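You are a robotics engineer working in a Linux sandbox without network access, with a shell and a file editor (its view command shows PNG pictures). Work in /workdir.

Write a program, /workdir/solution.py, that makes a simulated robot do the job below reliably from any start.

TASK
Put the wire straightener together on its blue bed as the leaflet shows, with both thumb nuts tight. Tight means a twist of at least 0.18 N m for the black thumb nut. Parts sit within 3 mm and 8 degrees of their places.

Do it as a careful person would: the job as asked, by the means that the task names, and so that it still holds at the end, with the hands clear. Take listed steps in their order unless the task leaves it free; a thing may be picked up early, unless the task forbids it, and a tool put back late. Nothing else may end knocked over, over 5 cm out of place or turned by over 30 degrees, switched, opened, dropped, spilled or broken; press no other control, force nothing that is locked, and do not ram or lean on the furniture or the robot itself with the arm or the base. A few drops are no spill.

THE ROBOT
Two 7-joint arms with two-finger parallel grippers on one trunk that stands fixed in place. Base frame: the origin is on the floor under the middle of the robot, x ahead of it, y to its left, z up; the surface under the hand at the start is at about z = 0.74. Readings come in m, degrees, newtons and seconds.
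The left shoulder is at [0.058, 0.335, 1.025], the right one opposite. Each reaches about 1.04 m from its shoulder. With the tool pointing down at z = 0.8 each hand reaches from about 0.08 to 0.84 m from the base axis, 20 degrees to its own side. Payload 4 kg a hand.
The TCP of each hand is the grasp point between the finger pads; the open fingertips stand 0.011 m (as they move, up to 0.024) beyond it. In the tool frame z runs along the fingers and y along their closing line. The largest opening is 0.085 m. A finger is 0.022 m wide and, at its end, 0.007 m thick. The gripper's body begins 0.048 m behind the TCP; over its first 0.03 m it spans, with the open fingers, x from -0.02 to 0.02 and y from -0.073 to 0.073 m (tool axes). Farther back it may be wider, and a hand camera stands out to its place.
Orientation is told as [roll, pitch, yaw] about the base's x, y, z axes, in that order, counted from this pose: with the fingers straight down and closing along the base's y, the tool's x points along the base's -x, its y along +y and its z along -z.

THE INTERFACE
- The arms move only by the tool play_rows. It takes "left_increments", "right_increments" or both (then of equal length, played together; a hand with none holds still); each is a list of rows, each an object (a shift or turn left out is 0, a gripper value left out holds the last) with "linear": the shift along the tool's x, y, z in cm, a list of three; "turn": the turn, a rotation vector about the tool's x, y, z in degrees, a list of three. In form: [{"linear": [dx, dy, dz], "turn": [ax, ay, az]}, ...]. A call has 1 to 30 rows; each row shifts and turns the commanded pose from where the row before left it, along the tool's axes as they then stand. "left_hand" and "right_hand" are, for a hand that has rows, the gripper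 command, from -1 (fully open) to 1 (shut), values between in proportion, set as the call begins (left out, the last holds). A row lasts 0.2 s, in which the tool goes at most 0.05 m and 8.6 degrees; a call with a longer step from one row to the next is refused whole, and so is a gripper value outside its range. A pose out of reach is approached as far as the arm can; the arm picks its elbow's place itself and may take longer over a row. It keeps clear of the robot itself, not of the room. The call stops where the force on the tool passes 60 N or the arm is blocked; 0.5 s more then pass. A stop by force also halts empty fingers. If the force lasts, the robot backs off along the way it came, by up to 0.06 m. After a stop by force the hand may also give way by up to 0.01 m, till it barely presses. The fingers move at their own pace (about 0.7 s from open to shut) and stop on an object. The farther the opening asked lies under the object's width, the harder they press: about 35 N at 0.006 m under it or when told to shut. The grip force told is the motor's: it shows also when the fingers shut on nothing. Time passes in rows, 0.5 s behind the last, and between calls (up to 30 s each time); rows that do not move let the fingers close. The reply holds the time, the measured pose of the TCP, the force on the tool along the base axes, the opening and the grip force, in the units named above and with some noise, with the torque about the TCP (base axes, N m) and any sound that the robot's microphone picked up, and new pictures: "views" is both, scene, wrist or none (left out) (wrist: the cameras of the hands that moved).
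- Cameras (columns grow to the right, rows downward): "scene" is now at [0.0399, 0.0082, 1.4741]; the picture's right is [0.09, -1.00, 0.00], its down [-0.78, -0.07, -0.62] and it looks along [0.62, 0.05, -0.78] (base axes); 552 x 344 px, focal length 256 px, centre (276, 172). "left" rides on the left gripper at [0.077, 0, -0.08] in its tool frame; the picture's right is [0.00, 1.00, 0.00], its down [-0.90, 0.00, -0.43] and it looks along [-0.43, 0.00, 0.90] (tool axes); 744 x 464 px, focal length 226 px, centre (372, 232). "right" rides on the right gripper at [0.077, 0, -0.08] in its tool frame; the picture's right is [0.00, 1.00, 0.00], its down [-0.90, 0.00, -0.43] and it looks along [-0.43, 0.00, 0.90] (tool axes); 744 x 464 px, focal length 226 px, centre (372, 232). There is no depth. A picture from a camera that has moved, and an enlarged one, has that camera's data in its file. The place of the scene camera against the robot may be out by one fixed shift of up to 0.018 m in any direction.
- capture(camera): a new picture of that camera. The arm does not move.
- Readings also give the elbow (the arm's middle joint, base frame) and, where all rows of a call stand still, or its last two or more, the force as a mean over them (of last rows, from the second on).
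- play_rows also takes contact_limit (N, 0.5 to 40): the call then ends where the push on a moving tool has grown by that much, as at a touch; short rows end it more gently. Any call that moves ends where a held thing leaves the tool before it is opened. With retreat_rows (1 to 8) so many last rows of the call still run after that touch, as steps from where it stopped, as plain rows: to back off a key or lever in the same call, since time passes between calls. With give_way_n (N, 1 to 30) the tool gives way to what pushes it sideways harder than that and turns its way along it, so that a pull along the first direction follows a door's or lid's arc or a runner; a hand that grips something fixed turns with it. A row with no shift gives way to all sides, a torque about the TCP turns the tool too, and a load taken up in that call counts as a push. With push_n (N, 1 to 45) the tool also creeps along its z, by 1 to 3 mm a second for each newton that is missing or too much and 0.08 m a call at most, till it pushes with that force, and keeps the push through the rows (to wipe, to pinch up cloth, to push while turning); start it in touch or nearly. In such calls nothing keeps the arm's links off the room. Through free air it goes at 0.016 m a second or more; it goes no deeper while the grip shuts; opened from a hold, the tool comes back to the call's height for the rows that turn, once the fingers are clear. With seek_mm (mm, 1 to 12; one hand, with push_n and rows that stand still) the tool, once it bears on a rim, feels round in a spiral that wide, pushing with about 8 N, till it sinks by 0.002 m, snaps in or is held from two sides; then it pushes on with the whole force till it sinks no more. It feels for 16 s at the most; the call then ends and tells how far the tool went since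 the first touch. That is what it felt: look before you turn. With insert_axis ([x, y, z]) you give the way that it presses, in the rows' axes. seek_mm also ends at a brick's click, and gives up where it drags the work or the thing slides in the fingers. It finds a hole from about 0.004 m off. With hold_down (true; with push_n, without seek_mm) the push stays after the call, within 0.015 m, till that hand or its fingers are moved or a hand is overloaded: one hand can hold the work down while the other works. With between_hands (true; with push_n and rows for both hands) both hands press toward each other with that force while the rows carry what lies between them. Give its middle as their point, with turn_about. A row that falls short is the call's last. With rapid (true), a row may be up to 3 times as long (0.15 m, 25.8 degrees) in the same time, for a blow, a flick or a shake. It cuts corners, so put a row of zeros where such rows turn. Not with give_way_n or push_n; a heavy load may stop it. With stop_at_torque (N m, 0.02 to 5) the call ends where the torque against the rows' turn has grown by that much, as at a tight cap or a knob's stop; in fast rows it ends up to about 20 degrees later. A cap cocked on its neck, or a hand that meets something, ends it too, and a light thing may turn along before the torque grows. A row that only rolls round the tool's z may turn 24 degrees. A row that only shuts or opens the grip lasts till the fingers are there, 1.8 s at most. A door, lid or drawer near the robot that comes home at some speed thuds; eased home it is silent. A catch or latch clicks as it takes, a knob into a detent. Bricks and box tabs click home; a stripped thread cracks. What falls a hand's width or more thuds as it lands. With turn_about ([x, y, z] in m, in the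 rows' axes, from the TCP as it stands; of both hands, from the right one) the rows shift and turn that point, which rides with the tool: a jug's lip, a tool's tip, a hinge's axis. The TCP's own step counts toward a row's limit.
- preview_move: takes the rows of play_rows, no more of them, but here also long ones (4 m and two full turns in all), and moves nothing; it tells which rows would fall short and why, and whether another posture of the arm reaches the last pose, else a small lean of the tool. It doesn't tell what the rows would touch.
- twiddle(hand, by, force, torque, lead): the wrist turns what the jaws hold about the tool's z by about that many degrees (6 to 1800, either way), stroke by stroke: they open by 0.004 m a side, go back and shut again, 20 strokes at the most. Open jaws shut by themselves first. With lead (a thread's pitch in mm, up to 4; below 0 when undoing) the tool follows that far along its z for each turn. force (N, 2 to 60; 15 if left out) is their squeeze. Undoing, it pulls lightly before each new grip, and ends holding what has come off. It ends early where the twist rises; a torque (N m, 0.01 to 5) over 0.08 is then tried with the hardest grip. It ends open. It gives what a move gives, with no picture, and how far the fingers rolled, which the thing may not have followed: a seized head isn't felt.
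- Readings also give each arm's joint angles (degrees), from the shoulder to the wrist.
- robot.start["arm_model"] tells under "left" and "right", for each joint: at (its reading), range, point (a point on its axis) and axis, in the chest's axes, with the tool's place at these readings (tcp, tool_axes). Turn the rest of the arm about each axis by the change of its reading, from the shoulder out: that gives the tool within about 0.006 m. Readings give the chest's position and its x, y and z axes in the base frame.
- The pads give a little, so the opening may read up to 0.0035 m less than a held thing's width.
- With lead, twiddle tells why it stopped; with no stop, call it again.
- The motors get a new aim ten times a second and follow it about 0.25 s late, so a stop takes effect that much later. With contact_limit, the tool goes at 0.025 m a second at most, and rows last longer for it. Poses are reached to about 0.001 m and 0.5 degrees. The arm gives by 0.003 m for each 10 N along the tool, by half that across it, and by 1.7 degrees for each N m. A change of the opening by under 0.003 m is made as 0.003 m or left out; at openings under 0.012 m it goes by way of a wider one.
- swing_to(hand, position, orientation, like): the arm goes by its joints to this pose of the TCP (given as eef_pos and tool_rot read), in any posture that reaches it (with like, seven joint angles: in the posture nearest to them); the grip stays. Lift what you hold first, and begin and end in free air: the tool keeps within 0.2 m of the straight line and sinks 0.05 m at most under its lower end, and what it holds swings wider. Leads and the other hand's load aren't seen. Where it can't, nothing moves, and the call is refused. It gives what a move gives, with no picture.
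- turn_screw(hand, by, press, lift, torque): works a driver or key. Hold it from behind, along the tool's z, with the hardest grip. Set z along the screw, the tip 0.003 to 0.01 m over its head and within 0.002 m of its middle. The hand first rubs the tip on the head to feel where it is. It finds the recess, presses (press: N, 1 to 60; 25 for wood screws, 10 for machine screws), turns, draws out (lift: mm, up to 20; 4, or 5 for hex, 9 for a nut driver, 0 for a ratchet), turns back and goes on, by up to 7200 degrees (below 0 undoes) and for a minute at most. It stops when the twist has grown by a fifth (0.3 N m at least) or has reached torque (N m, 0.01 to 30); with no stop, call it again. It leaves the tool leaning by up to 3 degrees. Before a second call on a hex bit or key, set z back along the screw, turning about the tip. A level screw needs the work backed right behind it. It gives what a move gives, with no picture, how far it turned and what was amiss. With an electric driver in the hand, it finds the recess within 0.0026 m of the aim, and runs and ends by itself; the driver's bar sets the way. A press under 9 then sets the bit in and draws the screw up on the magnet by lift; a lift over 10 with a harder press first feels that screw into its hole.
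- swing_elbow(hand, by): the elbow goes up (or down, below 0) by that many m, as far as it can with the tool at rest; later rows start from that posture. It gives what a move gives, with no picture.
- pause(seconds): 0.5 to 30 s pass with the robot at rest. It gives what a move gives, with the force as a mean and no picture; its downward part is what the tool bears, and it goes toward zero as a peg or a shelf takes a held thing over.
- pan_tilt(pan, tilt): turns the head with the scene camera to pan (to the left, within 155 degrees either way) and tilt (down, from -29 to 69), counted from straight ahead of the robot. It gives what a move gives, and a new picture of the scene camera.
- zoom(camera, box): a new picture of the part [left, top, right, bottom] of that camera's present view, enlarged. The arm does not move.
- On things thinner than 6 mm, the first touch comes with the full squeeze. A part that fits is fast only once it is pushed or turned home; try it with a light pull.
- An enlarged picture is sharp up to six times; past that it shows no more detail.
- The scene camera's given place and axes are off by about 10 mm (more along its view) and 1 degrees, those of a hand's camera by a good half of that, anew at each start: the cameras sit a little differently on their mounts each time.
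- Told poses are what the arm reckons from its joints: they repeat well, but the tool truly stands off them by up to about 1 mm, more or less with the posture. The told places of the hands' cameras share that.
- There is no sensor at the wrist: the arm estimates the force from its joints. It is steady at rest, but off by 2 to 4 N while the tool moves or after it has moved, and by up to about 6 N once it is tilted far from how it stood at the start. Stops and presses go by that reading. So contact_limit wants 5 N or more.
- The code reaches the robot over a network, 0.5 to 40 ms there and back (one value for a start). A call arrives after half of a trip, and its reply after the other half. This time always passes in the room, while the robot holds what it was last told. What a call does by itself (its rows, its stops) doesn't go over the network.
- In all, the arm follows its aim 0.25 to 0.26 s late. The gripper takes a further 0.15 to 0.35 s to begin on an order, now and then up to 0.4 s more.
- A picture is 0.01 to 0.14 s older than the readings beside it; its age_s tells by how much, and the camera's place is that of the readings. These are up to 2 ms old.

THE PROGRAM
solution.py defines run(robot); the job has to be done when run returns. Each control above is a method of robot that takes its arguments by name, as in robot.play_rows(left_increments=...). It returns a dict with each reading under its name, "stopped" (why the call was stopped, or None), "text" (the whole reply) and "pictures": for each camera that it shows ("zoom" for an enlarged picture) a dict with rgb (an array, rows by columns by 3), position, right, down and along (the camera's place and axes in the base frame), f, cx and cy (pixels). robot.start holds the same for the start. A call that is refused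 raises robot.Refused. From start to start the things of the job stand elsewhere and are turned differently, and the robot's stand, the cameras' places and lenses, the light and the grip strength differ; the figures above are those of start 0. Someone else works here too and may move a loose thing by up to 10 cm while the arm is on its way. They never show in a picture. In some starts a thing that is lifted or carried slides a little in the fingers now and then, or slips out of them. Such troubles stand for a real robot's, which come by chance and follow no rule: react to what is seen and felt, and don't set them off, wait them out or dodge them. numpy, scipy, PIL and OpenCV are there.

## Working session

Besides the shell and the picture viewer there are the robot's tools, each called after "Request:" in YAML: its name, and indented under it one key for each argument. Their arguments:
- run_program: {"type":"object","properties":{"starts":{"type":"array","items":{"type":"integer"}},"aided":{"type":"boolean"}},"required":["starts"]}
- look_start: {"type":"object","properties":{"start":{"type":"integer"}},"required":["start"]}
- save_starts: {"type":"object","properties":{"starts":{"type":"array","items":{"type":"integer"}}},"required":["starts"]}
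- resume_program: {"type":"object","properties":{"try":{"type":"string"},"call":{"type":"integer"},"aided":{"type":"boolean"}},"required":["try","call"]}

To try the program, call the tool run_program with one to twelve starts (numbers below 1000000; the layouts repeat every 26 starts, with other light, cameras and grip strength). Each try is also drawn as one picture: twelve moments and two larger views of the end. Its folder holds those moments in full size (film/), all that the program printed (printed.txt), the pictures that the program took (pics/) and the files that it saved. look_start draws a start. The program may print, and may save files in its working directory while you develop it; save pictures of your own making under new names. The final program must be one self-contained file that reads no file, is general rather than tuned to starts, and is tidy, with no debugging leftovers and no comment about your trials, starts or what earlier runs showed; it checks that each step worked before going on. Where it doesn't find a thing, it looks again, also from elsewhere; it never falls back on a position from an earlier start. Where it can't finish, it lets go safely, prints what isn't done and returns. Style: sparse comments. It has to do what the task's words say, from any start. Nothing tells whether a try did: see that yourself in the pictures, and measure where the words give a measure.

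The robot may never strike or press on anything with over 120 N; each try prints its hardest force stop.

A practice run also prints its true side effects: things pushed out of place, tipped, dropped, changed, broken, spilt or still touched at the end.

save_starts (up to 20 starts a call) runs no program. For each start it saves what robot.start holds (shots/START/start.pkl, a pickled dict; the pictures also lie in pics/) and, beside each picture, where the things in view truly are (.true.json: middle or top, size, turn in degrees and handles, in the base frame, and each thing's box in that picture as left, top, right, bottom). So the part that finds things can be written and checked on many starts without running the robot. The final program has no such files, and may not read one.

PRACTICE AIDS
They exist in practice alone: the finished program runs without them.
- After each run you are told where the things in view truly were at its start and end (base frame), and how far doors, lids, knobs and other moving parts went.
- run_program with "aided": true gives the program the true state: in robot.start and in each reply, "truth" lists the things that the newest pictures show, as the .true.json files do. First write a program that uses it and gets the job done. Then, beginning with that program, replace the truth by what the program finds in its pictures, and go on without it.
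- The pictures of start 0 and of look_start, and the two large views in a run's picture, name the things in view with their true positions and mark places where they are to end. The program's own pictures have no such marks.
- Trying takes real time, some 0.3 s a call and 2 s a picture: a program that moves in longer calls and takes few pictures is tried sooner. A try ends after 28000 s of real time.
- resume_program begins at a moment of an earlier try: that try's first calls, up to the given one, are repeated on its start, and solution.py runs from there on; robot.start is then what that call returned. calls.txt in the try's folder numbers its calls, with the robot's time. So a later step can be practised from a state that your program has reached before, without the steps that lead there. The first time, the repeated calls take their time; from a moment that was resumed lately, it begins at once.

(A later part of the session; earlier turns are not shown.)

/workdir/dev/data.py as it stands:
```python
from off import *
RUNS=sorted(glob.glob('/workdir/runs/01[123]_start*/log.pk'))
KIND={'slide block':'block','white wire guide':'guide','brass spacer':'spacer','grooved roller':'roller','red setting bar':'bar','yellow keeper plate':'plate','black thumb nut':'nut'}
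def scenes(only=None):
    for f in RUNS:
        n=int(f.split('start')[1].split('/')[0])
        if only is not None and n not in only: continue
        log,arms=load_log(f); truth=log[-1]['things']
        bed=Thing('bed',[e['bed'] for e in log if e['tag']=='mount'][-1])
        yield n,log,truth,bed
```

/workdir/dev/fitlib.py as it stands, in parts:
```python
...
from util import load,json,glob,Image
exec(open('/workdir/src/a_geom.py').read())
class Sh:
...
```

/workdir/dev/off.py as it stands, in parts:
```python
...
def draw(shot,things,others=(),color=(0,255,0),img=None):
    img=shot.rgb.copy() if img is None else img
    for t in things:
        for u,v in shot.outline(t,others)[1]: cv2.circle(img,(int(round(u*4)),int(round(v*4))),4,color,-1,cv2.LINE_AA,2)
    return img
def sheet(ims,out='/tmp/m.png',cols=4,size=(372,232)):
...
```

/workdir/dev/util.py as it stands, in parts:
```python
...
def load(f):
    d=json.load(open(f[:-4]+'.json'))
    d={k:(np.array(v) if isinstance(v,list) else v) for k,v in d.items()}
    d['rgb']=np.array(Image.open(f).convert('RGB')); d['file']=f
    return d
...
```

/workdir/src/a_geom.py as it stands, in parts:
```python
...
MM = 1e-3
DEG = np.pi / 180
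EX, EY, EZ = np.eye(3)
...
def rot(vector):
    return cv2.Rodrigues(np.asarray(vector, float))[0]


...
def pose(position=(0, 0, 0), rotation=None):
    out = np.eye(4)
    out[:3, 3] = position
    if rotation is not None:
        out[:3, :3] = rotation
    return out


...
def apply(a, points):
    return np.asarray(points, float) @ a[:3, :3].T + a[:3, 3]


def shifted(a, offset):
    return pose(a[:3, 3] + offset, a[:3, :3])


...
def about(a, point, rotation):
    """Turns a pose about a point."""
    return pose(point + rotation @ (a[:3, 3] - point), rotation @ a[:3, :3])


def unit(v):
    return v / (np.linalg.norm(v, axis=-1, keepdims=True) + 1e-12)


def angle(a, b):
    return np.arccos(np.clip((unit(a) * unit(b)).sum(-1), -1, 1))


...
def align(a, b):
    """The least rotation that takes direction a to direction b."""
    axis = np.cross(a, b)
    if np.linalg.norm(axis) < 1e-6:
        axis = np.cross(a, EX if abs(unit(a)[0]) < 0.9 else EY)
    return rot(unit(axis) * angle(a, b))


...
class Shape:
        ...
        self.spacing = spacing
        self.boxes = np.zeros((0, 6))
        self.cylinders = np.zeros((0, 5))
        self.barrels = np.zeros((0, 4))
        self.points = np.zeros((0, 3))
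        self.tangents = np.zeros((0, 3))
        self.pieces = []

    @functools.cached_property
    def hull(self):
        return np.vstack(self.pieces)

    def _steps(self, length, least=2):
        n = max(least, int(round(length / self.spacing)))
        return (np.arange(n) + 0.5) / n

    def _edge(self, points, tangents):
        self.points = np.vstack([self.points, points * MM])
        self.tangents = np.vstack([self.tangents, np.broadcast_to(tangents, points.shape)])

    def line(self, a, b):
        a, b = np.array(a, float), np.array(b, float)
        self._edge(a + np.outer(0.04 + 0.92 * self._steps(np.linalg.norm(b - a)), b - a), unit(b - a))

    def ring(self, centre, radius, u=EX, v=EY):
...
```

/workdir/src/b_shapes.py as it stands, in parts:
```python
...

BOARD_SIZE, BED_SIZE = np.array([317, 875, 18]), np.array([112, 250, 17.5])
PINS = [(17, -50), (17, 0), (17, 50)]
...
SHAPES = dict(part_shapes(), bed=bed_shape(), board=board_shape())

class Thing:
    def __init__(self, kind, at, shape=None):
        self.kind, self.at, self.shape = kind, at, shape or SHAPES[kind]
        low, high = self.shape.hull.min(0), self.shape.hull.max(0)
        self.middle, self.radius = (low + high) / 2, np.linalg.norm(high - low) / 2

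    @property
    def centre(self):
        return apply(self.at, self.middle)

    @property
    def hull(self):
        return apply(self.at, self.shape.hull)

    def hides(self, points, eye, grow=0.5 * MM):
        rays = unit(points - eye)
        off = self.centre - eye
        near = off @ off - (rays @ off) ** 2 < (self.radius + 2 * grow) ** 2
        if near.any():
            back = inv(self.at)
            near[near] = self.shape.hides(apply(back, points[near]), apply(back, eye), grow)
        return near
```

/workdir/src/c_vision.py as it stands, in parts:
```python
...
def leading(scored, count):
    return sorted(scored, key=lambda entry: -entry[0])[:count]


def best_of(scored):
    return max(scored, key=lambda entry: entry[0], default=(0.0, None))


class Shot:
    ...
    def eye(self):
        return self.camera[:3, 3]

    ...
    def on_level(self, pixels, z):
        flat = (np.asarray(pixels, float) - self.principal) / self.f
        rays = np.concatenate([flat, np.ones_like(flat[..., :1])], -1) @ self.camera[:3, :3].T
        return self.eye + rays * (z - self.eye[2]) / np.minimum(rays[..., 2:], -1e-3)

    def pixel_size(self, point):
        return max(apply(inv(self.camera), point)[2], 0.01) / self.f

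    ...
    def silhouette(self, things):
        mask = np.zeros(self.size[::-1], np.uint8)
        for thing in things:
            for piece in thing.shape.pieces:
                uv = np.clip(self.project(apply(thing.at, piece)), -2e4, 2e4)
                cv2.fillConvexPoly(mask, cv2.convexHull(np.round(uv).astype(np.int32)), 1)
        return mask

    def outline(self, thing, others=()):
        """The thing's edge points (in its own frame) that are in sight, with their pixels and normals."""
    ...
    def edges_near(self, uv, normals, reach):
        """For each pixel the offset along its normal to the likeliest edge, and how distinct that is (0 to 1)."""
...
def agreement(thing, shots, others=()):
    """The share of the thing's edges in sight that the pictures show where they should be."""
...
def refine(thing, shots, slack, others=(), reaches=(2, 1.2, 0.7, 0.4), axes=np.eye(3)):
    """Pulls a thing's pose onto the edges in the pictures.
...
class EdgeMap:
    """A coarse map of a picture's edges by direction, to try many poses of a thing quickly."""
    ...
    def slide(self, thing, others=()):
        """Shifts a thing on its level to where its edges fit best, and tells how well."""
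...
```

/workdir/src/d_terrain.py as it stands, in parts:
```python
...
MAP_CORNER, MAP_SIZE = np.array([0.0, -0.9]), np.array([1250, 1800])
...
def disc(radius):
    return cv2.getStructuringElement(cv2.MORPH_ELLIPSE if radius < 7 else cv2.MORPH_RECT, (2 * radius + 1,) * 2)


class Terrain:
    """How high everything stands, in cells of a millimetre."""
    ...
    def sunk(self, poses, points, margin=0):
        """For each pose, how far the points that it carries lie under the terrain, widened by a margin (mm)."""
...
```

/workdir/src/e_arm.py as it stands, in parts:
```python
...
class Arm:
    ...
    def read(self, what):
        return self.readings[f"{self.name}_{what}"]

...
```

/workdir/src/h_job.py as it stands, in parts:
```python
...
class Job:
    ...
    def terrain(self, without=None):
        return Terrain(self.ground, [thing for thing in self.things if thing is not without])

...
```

View /tmp/m.png

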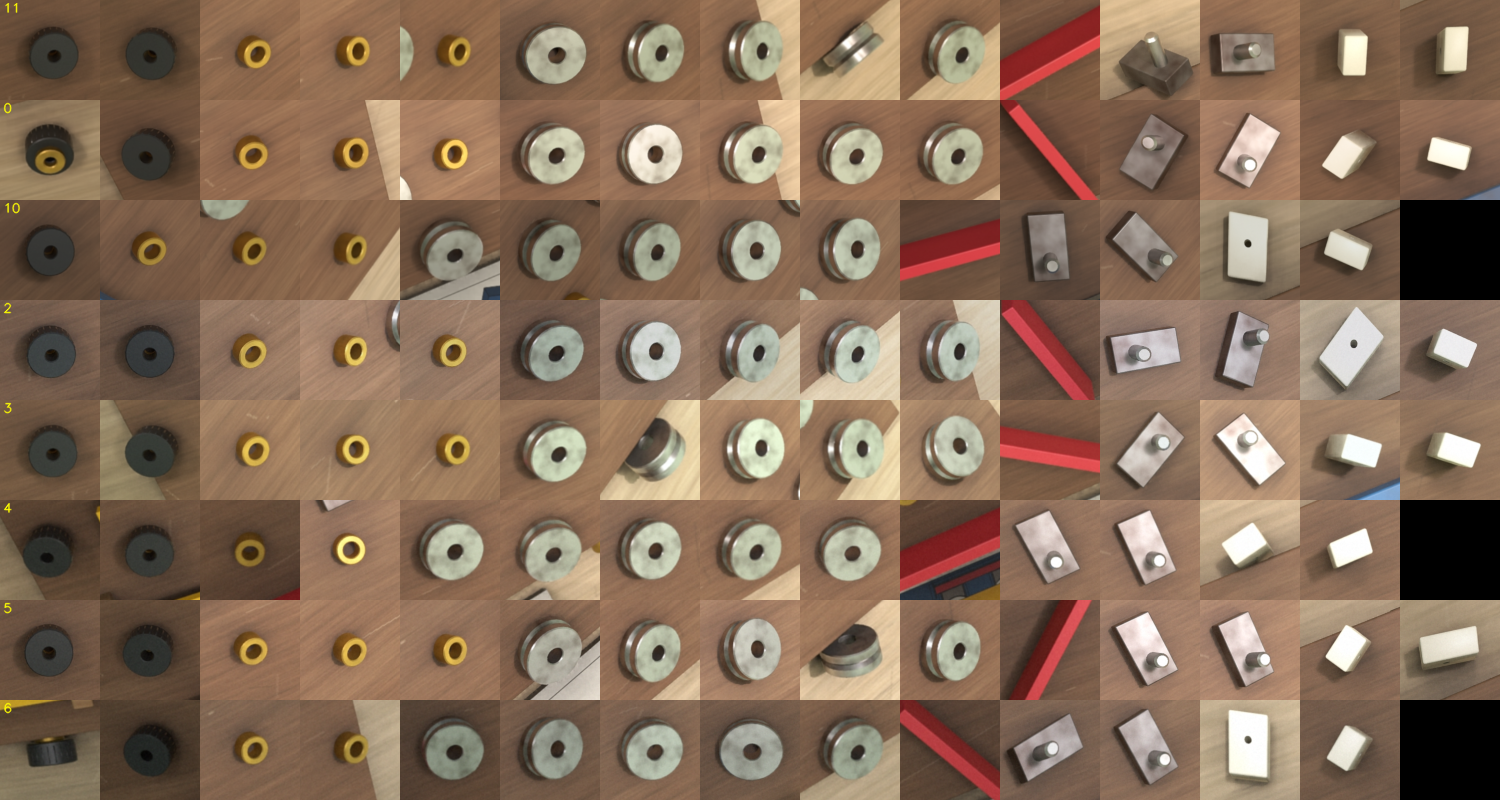

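```bash
cd /workdir; python3 - <<'E'
p='/workdir/src/a_geom.py'; s=open(p).read()
s=s.replace('''    def _steps(self''','''    @functools.cached_property
    def middle(self):
        return (self.hull.min(0) + self.hull.max(0)) / 2

    @functools.cached_property
    def radius(self):
        return np.linalg.norm(self.hull - self.middle, axis=1).max()

    def _steps(self''')
open(p,'w').write(s)
p='/workdir/src/b_shapes.py'; s=open(p).read()
s=s.replace('''        low, high = self.shape.hull.min(0), self.shape.hull.max(0)
        self.middle, self.radius = (low + high) / 2, np.linalg.norm(high - low) / 2
''','')
s=s.replace("apply(self.at, self.middle)","apply(self.at, self.shape.middle)").replace("(self.radius + 2 * grow)","(self.shape.radius + 2 * grow)")
s=s.replace('''

class Thing:''','''
ROUND = ("spacer", "roller", "nut")


@functools.cache
def symmetries(kind):
    """The poses, in a part's own frame, that leave it as it is."""
    turns = range(0, 360, 15 if kind in ROUND else 360 if kind == "block" else 180)
    flips = (0, 180) if kind in ("spacer", "roller", "bar") else (0,)
    return np.array([about(pose(), SHAPES[kind].middle, rot(EZ * turn * DEG) @ rot(EY * flip * DEG))
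                     for flip in flips for turn in turns])


class Thing:''')
open(p,'w').write(s)
E
cat > src/f_find.py <<'E'


# ---------------------------------------------------------------- finding the parts

@functools.cache
def orientations(kind, tumbled):
    """Distinct rotations of a part: flat on any of its faces, or else at any slant."""
    gap = 3 * MM / SHAPES[kind].radius
    if tumbled:
        pool, gap = Rotation.random(9000, random_state=1).as_matrix(), max(1.3 * gap, 14 * DEG)
    else:
        ups = [EZ] if kind == "plate" else [EZ, -EZ, EX, -EX, EY, -EY]
        pool = np.array([rot(EZ * yaw * DEG) @ align(up, EZ) for up in ups for yaw in range(360)])
    kept = []
    while len(pool):
        kept.append(pool[0])
        twins = (pool[0] @ symmetries(kind)[:, :3, :3]).reshape(-1, 9)
        pool = pool[(pool.reshape(-1, 9) @ twins.T).max(1) < 1 + 2 * np.cos(gap)]
    return kept


def ground(thing, shot, terrain):
    """Moves a thing along the line of sight to the nearest place where it rests on something."""
    shifts = np.arange(-30, 30, 0.5) * MM
    poses = np.array([shifted(thing.at, shift * unit(thing.centre - shot.eye)) for shift in shifts])
    thing.at = poses[(terrain.sunk(poses, thing.shape.points) ** 2 + (shifts / 6) ** 2).argmin()]


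def fits(kind, shots, spot, search, terrain, others, tumbled):
    """The best poses of a kind of part near a spot in the first picture."""
    edges, tries = EdgeMap(shots[0], spot, 0.9 * MM, search), []
    for rotation in orientations(kind, tumbled):
        thing = Thing(kind, pose(spot - rotation @ SHAPES[kind].middle, rotation))
        tries.append((edges.slide(thing), thing))
    tilt = 12 if tumbled else 0.2
    things = [thing for _, thing in leading(tries, 24 if tumbled else 5)]
    for thing in things:
        refine(thing, shots[:1], (8, 8, 12, tilt, tilt, 12), others, (2, 1.5, 1))
        ground(thing, shots[0], terrain)
        refine(thing, shots, (4, 4, 4 if tumbled else 0.7, tilt, tilt, 8), others, (2.5, 1.5, 1, 0.7, 0.4))
    return things
E
cat > dev/e1.py <<'E'
from data import *
import time
out={}; ims=[]
for n,log,truth,bed in scenes():
    board=Thing('board',shifted(bed.at,-EZ*.0175)); T=Terrain(np.full(MAP_SIZE,board.at[2,3]-.018,'f4'),[board,bed])
    for k,t in enumerate(truth):
        if t['name'] not in KIND or 'plate' in t['name']: continue
        kind=KIND[t['name']]; shots=[e['shot'] for e in log if e.get('thing')==k]
        if not shots: continue
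        c=np.array(t['centre']); t0=time.time(); tum=t['tilt']%90>4 and t['tilt']%90<86
        th=fits(kind,shots,c+[.002,-.002,.004],.008,T,[bed,board],tum)
        sc,b=best_of((agreement(x,shots,[bed,board]),x) for x in th)
        out[n,k]=b.at
        tilt=angle(b.at[:3,2],EZ)/DEG
        if t['tilt'] or sc<.5 or np.linalg.norm(b.centre-c)>.002: print(n,kind,len(shots),round(sc,2),((b.centre-c)*1000).round(1),'tilt',round(tilt),t['tilt'],round(time.time()-t0,1))
        out.setdefault(kind,[]).append(sc)
for k in SHAPES:
    if k in out: print(k,np.percentile(out[k],[0,10,50,90,100]).round(2),len(orientations(k,False)),len(orientations(k,True)))
pickle.dump(out,open('/tmp/poses.pk','wb'))
E
cd dev; time python3 e1.py
```

```text
11 block 3 0.53 [ 1.8 -0.7 -1.4] tilt 48 50 5.5
11 spacer 2 0.59 [1.  1.2 1.3] tilt 0 0 0.7
11 spacer 1 0.71 [1.1 2.  0.3] tilt 0 0 0.2
11 roller 3 0.54 [-0.2  0.5 -0.3] tilt 131 48 2.6
11 roller 1 0.65 [1.6 2.  0.4] tilt 0 0 0.3
0 block 2 0.64 [ 0.7 -1.2 -1.6] tilt 0 0 0.6
0 guide 1 0.69 [ 1.3 -0.3  1.7] tilt 0 0 0.3
0 bar 2 0.72 [-1.3 -1.  -2.6] tilt 0 0 0.4
0 nut 3 0.79 [ 0.6 -0.7  0.5] tilt 180 180 0.5
10 block 2 0.81 [ 0.1 -0.4 -2.1] tilt 0 0 0.7
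10 guide 3 0.61 [-0.2 -0.1 -0.5] tilt 90 90 0.4
10 bar 2 0.82 [ 0.7 -1.  -2.9] tilt 0 0 0.4
10 nut 2 0.58 [-1.1 -0.8 -0.1] tilt 180 180 0.4
2 guide 3 0.75 [-0.2  0.1 -0.8] tilt 90 90 0.4
3 block 1 0.81 [ 0.7  1.8 -0.6] tilt 0 0 0.5
3 roller 3 0.54 [1.  1.6 0.5] tilt 90 90 0.5
3 roller 1 0.63 [0.7 2.  0.1] tilt 0 0 0.3
3 bar 2 0.78 [ 1.8  1.9 -2.6] tilt 0 0 0.4
4 guide 2 0.39 [ 3.   1.1 17.4] tilt 0 0 0.4
4 spacer 2 0.74 [ 0.2 -0.5 -2. ] tilt 0 0 0.3
5 guide 2 0.48 [-0.2 -0.3 -0.2] tilt 0 0 0.3
5 guide 3 0.66 [ 0.5  0.1 -1. ] tilt 90 90 0.4
5 spacer 2 0.8 [-0.   0.9 -2.2] tilt 0 0 0.4
5 roller 3 0.61 [ 0.8  0.9 -1.1] tilt 90 90 0.5
5 bar 2 0.89 [ 0.1  0.1 -2.8] tilt 0 0 0.3
5 nut 2 0.68 [-0.2 -0.3 -2.1] tilt 0 0 0.4
6 block 2 0.8 [-1.6  3.2 -4.7] tilt 0 0 0.7
6 guide 3 0.62 [-1.3  0.2  0.9] tilt 90 90 0.4
6 spacer 2 0.47 [-1.1  0.9 -0.2] tilt 0 0 0.3
6 nut 3 0.74 [-0.7  0.3  0.3] tilt 53 53 3.1
block [0.53 0.64 0.82 0.86 0.88] 270 2144
spacer [0.47 0.6  0.73 0.8  0.85] 10 25
roller [0.5  0.59 0.68 0.75 0.78] 17 80
guide [0.39 0.55 0.73 0.78 0.82] 108 1239
nut [0.58 0.64 0.74 0.83 0.84] 32 131
bar [0.72 0.76 0.84 0.89 0.89] 108 691
real	1m4.865s
user	0m58.472s
sys	0m7.221s
```

```bash
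cd /workdir/dev; python3 - <<'E'
from data import *
P=pickle.load(open('/tmp/poses.pk','rb')); ims=[]
for n,log,truth,bed in scenes((0,4,5,6,11)):
    for k,t in enumerate(truth):
        kind=KIND.get(t['name']); shots=[e['shot'] for e in log if e.get('thing')==k]
        if (n,kind,len(shots)) in ((0,'bar',2),(5,'bar',2),(6,'block',2),(4,'guide',2),(6,'spacer',2),(11,'block',3),(11,'roller',3)):
            for s in shots: ims.append((draw(s,[Thing(kind,P[n,k])]),f'{n} {kind} {s.arm.name} {np.linalg.norm(s.eye-t["centre"]):.2f}'))
sheet(ims)
E
```

```text
(no output)
```

View /tmp/m.png

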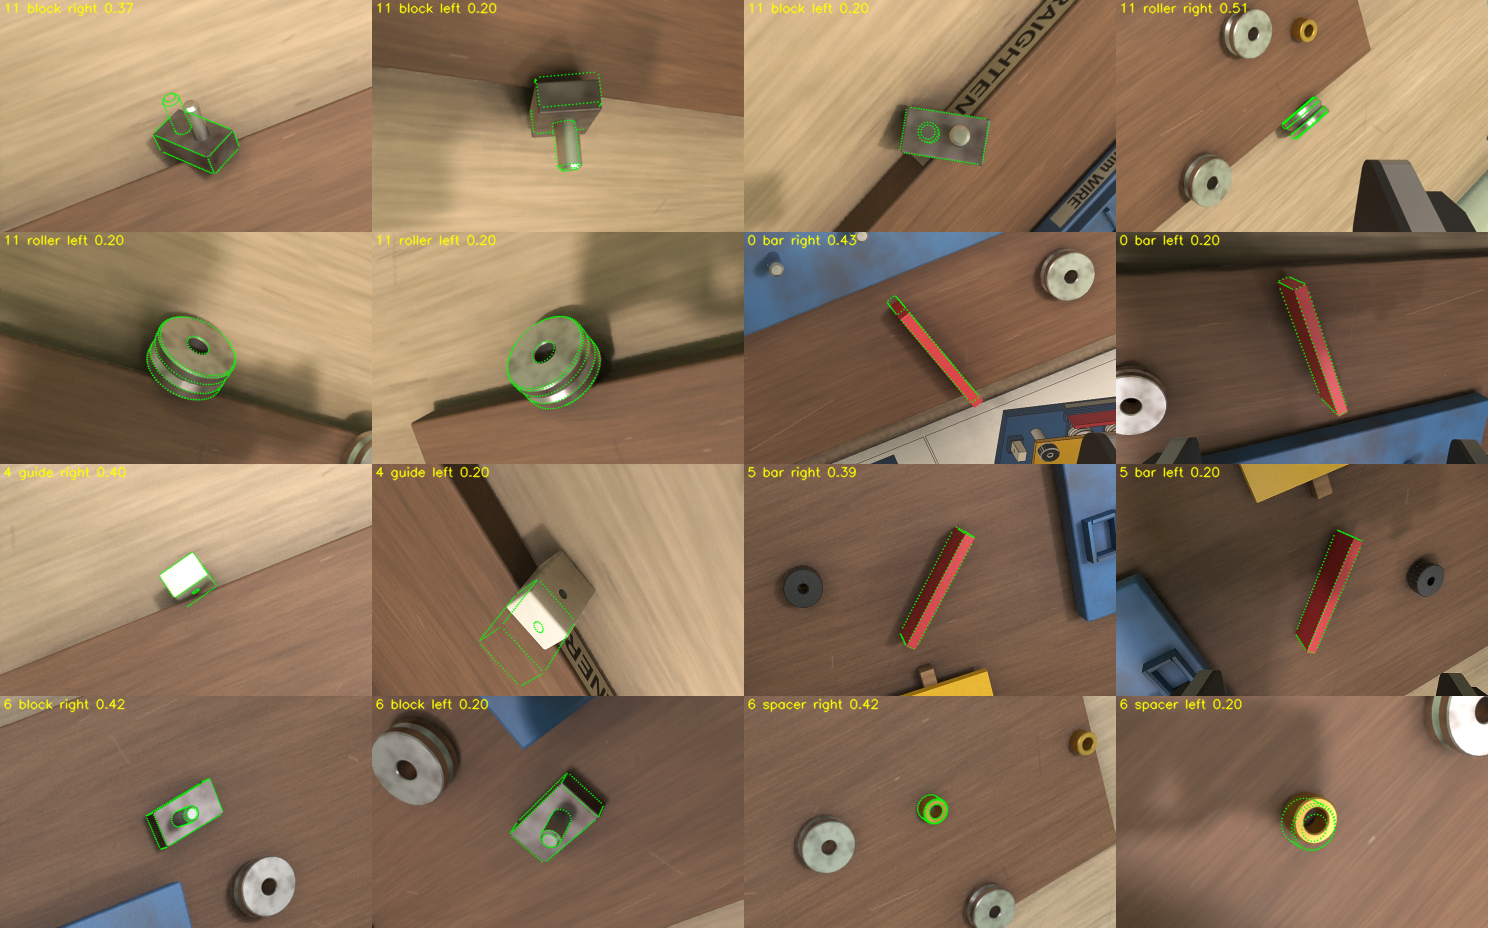

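```bash
cd /workdir/dev; python3 - <<'E'
from data import *
P=pickle.load(open('/tmp/poses.pk','rb'))
stats={}; bg={'board':[],'table':[],'bed':[]}
def feats(s):
    t=s.tone; return np.dstack([t[...,0]-t[...,2],t[...,1]-(t[...,0]+t[...,2])/2,t.mean(2)])
for n,log,truth,bed in scenes():
    true_bed=pose((np.round((bed.at[0,3]-.005)/.05)*.05+.005,np.round((bed.at[1,3]-.01)/.05)*.05+.01,.7755))
    board=Thing('board',shifted(true_bed,-EZ*.0175)); side={k:[] for k in ('x-','x+','y-','y+')}
    for e in log:
        if e['tag'] not in('zoom','close','wide'): continue
        s=e['shot']
        loc,uv,nr=s.outline(board,[bed]); k=loc[:,2]>-1e-4
        if k.sum()>5:
            loc,uv,nr=loc[k],uv[k],nr[k]; off,w=s.edges_near(uv,nr,min(30,6e-3/s.pixel_size(apply(board.at,loc.mean(0)))))
            p=s.on_level(uv+off[:,None]*nr,.758)-board.at[:3,3]
            for q,l,ww in zip(p,loc,w):
                if ww>.8:
                    if abs(l[0])>.158: side['x+' if l[0]>0 else 'x-'].append(q[0])
                    else: side['y+' if l[1]>0 else 'y-'].append(q[1])
        F=feats(s); mb=s.silhouette([board])>0; mbed=s.silhouette([bed])>0; g=s.silhouette([s.gripper])>0
        m=mb&~mbed&~g
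        if m.sum()<3000: continue
        ref=np.median(F[m],0)
        if e['tag']=='wide' and abs(s.eye[1]-bed.at[1,3])<.15:
            yy,xx=np.mgrid[:464,:744]; W=s.on_level(np.dstack([xx,yy]),.74)-board.at[:3,3]
            tb=~mb&~g&(W[...,0]<0)&(W[...,0]>-.3)&(abs(W[...,1])<.5)
            print(n,'ref',ref.round(2),'table',(np.median(F[tb],0)-ref).round(2),'bed',(np.median(F[mbed],0)-ref).round(2),'board 5/95',(np.percentile(F[m]-ref,[5,95],axis=0)).round(2).tolist())
        if 'thing' in e and (n,e['thing']) in P:
            kind=KIND[truth[e['thing']]['name']]; th=Thing(kind,P[n,e['thing']])
            if agreement(th,[s])<.45: continue
            m=cv2.erode(s.silhouette([th]),np.ones((5,5),'u1'))>0
            stats.setdefault(kind,[]).append(np.r_[np.median(F[m]-ref,0),np.percentile(F[m][:,2]-ref[2],85)])
    print('    ',{k:round(np.median(v)*1000,1) for k,v in side.items() if v})
for k,v in stats.items():
    print(k,len(v)); print(np.percentile(v,[0,10,50,90,100],axis=0).T.round(2))
E
```

```text
11 ref [0.52 0.   4.72] table [-0.14  0.06  0.43] bed [-0.89  0.01  0.1 ] board 5/95 [[-0.11, -0.02, -0.25], [0.04, 0.03, 0.2]]
11 ref [ 0.5 -0.   4.8] table [-0.13  0.05  0.46] bed [-0.78  0.04 -0.45] board 5/95 [[-0.07, -0.01, -0.43], [0.05, 0.03, 0.12]]
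     {'x-': np.float64(-159.0), 'x+': np.float64(160.6), 'y-': np.float64(-438.5), 'y+': np.float64(440.6)}
8 ref [0.46 0.   4.71] table [-0.15  0.05  0.42] bed [-0.9   0.01  0.08] board 5/95 [[-0.1, -0.01, -0.24], [0.03, 0.02, 0.15]]
     {'x-': np.float64(-160.3), 'x+': np.float64(159.7), 'y-': np.float64(-440.3), 'y+': np.float64(439.2)}
0 ref [ 0.5  -0.01  4.77] table [-0.15  0.05  0.41] bed [-0.84  0.    0.12] board 5/95 [[-0.12, -0.02, -0.32], [0.04, 0.03, 0.2]]
     {'x-': np.float64(-158.8), 'x+': np.float64(160.6), 'y-': np.float64(-440.8), 'y+': np.float64(439.3)}
10 ref [ 0.46 -0.01  4.66] table [-0.14  0.05  0.38] bed [-0.91  0.01  0.07] board 5/95 [[-0.11, -0.01, -0.36], [0.04, 0.03, 0.21]]
     {'x-': np.float64(-161.0), 'x+': np.float64(158.1), 'y-': np.float64(-439.6), 'y+': np.float64(439.5)}
2 ref [ 0.37 -0.02  4.81] table [-0.15  0.04  0.42] bed [-0.86  0.01  0.12] board 5/95 [[-0.09, -0.02, -0.4], [0.05, 0.03, 0.25]]
2 ref [ 0.35 -0.02  4.77] table [-0.13  0.05  0.45] bed [-0.86  0.04 -0.47] board 5/95 [[-0.07, -0.02, -0.45], [0.05, 0.02, 0.13]]
     {'x-': np.float64(-160.9), 'x+': np.float64(159.0), 'y-': np.float64(-439.7), 'y+': np.float64(439.2)}
3 ref [0.45 0.01 4.85] table [-0.15  0.05  0.44] bed [-0.89  0.01  0.1 ] board 5/95 [[-0.12, -0.02, -0.29], [0.04, 0.03, 0.22]]
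     {'x-': np.float64(-159.8), 'x+': np.float64(159.8), 'y-': np.float64(-437.9), 'y+': np.float64(441.3)}
4 ref [ 0.45 -0.01  4.75] table [-0.13  0.05  0.38] bed [-0.83  0.    0.12] board 5/95 [[-0.13, -0.02, -0.39], [0.05, 0.04, 0.21]]
     {'x-': np.float64(-160.8), 'x+': np.float64(158.0), 'y-': np.float64(-439.8), 'y+': np.float64(438.5)}
5 ref [ 0.44 -0.01  4.71] table [-0.14  0.05  0.39] bed [-0.88  0.01  0.12] board 5/95 [[-0.1, -0.02, -0.42], [0.05, 0.04, 0.24]]
5 ref [ 0.43 -0.02  4.91] table [-0.13  0.05  0.45] bed [-0.8   0.04 -0.51] board 5/95 [[-0.07, -0.02, -0.45], [0.05, 0.02, 0.13]]
     {'x-': np.float64(-160.7), 'x+': np.float64(158.4), 'y-': np.float64(-439.6), 'y+': np.float64(439.3)}
6 ref [ 0.41 -0.01  4.65] table [-0.13  0.05  0.39] bed [-0.84  0.    0.09] board 5/95 [[-0.12, -0.02, -0.35], [0.05, 0.04, 0.18]]
     {'x-': np.float64(-161.1), 'x+': np.float64(158.0), 'y-': np.float64(-438.4), 'y+': np.float64(440.0)}
block 24
[[-0.33 -0.32 -0.3  -0.27 -0.17]
 [-0.01 -0.01 -0.    0.01  0.02]
 [-0.3  -0.06  0.25  0.44  0.47]
 [-0.07  0.19  0.4   0.56  0.58]]
bar 14
[[ 0.37  0.4   0.55  0.58  0.61]
 [-0.55 -0.54 -0.47 -0.39 -0.36]
 [-0.53 -0.5  -0.24  0.04  0.22]
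 [-0.04  0.05  0.21  0.34  0.46]]
guide 24
[[-0.42 -0.4  -0.32 -0.2  -0.2 ]
 [-0.    0.01  0.03  0.05  0.1 ]
 [-0.08  0.27  0.68  0.81  0.82]
 [ 0.38  0.61  0.78  0.85  0.97]]
nut 26
[[-0.45 -0.44 -0.41 -0.24 -0.05]
 [ 0.01  0.01  0.04  0.06  0.11]
 [-0.79 -0.46 -0.32  0.02  0.86]
 [-0.62 -0.41 -0.26  0.33  1.01]]
spacer 28
[[ 0.17  0.42  0.5   0.6   0.66]
 [ 0.17  0.22  0.24  0.26  0.26]
 [-0.59 -0.51 -0.29 -0.06  0.08]
 [ 0.12  0.14  0.21  0.59  0.68]]
roller 50
[[-0.41 -0.37 -0.35 -0.27 -0.17]
 [-0.    0.01  0.07  0.09  0.1 ]
 [-0.24  0.14  0.36  0.66  1.07]
 [ 0.18  0.33  0.46  0.78  1.1 ]]
```

```bash
cd /workdir; sed -i 's/np.array(\[317, 875, 18\])/np.array([320, 880, 18])/' src/b_shapes.py; cat > dev/e2.py <<'E'
from data import *
import time
def tints(shot):
    r,g,b=np.moveaxis(shot.tone,2,0); return np.dstack([r-b,g-(r+b)/2,(r+g+b)/3])
def strangeness(shot,board,bed):
    tint=tints(shot); free=shot.silhouette([shot.gripper])==0
    on_bed,on_board=shot.silhouette([bed])>0,shot.silhouette([board])>0
    pix=shot.pixel_size(shot.on_level(shot.size/2,board.at[2,3]))
    out=np.full(free.shape,9,np.float32); small=tuple(shot.size//6); k=min(int(0.06/pix/6),60)*2+1
    for region,tol in ((~on_board,(0.09,0.06)),(on_board&~on_bed,(0.13,0.07)),(on_bed,(0.33,0.12))):
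        if (region&free).sum()<50: continue
        mid=np.median(tint[region&free],0)
        d=np.where((region&free)[...,None],tint-mid,0)
        bg=cv2.medianBlur(np.clip(cv2.resize(d,small,interpolation=cv2.INTER_AREA)*100+128,0,255).astype('u1'),k)
        d=cv2.GaussianBlur(tint,(0,0),0.8)-mid-(cv2.resize(bg,tuple(shot.size)).astype('f4')-128)/100
        odd=np.sqrt((d[...,0]/tol[0])**2+(d[...,1]/tol[1])**2+(d[...,2]/np.where(d[...,2]>0,0.45,0.9))**2)
        near=cv2.dilate(region.astype('u1'),disc(int(2*MM/pix)+1))>0
        out[near]=np.minimum(out,odd)[near]
    return out*free
ims=[]
for n,log,truth,bed in scenes(tuple(map(int,sys.argv[1:]))):
    W=[e['shot'] for e in log if e['tag']=='wide']
    board=Thing('board',shifted(bed.at,-EZ*.0175)); refine(board,W,(30,30,0.05,0.02,0.02,2),reaches=(15,8,4,2,1))
    for s in W[1:]:
        t=time.time(); o=strangeness(s,board,bed); print(time.time()-t)
        im=s.rgb//2; im[o>1]=(255,255,0); im[(o>.7)&(o<=1)]=(200,0,0); ims+=[im]
sheet(ims,cols=2,size=(744,464))
E
cd dev; python3 e2.py 8 6 11
```

```text
0.0874786376953125
0.15058445930480957
0.0762169361114502
0.07496237754821777
0.08132457733154297
0.07889175415039062
```

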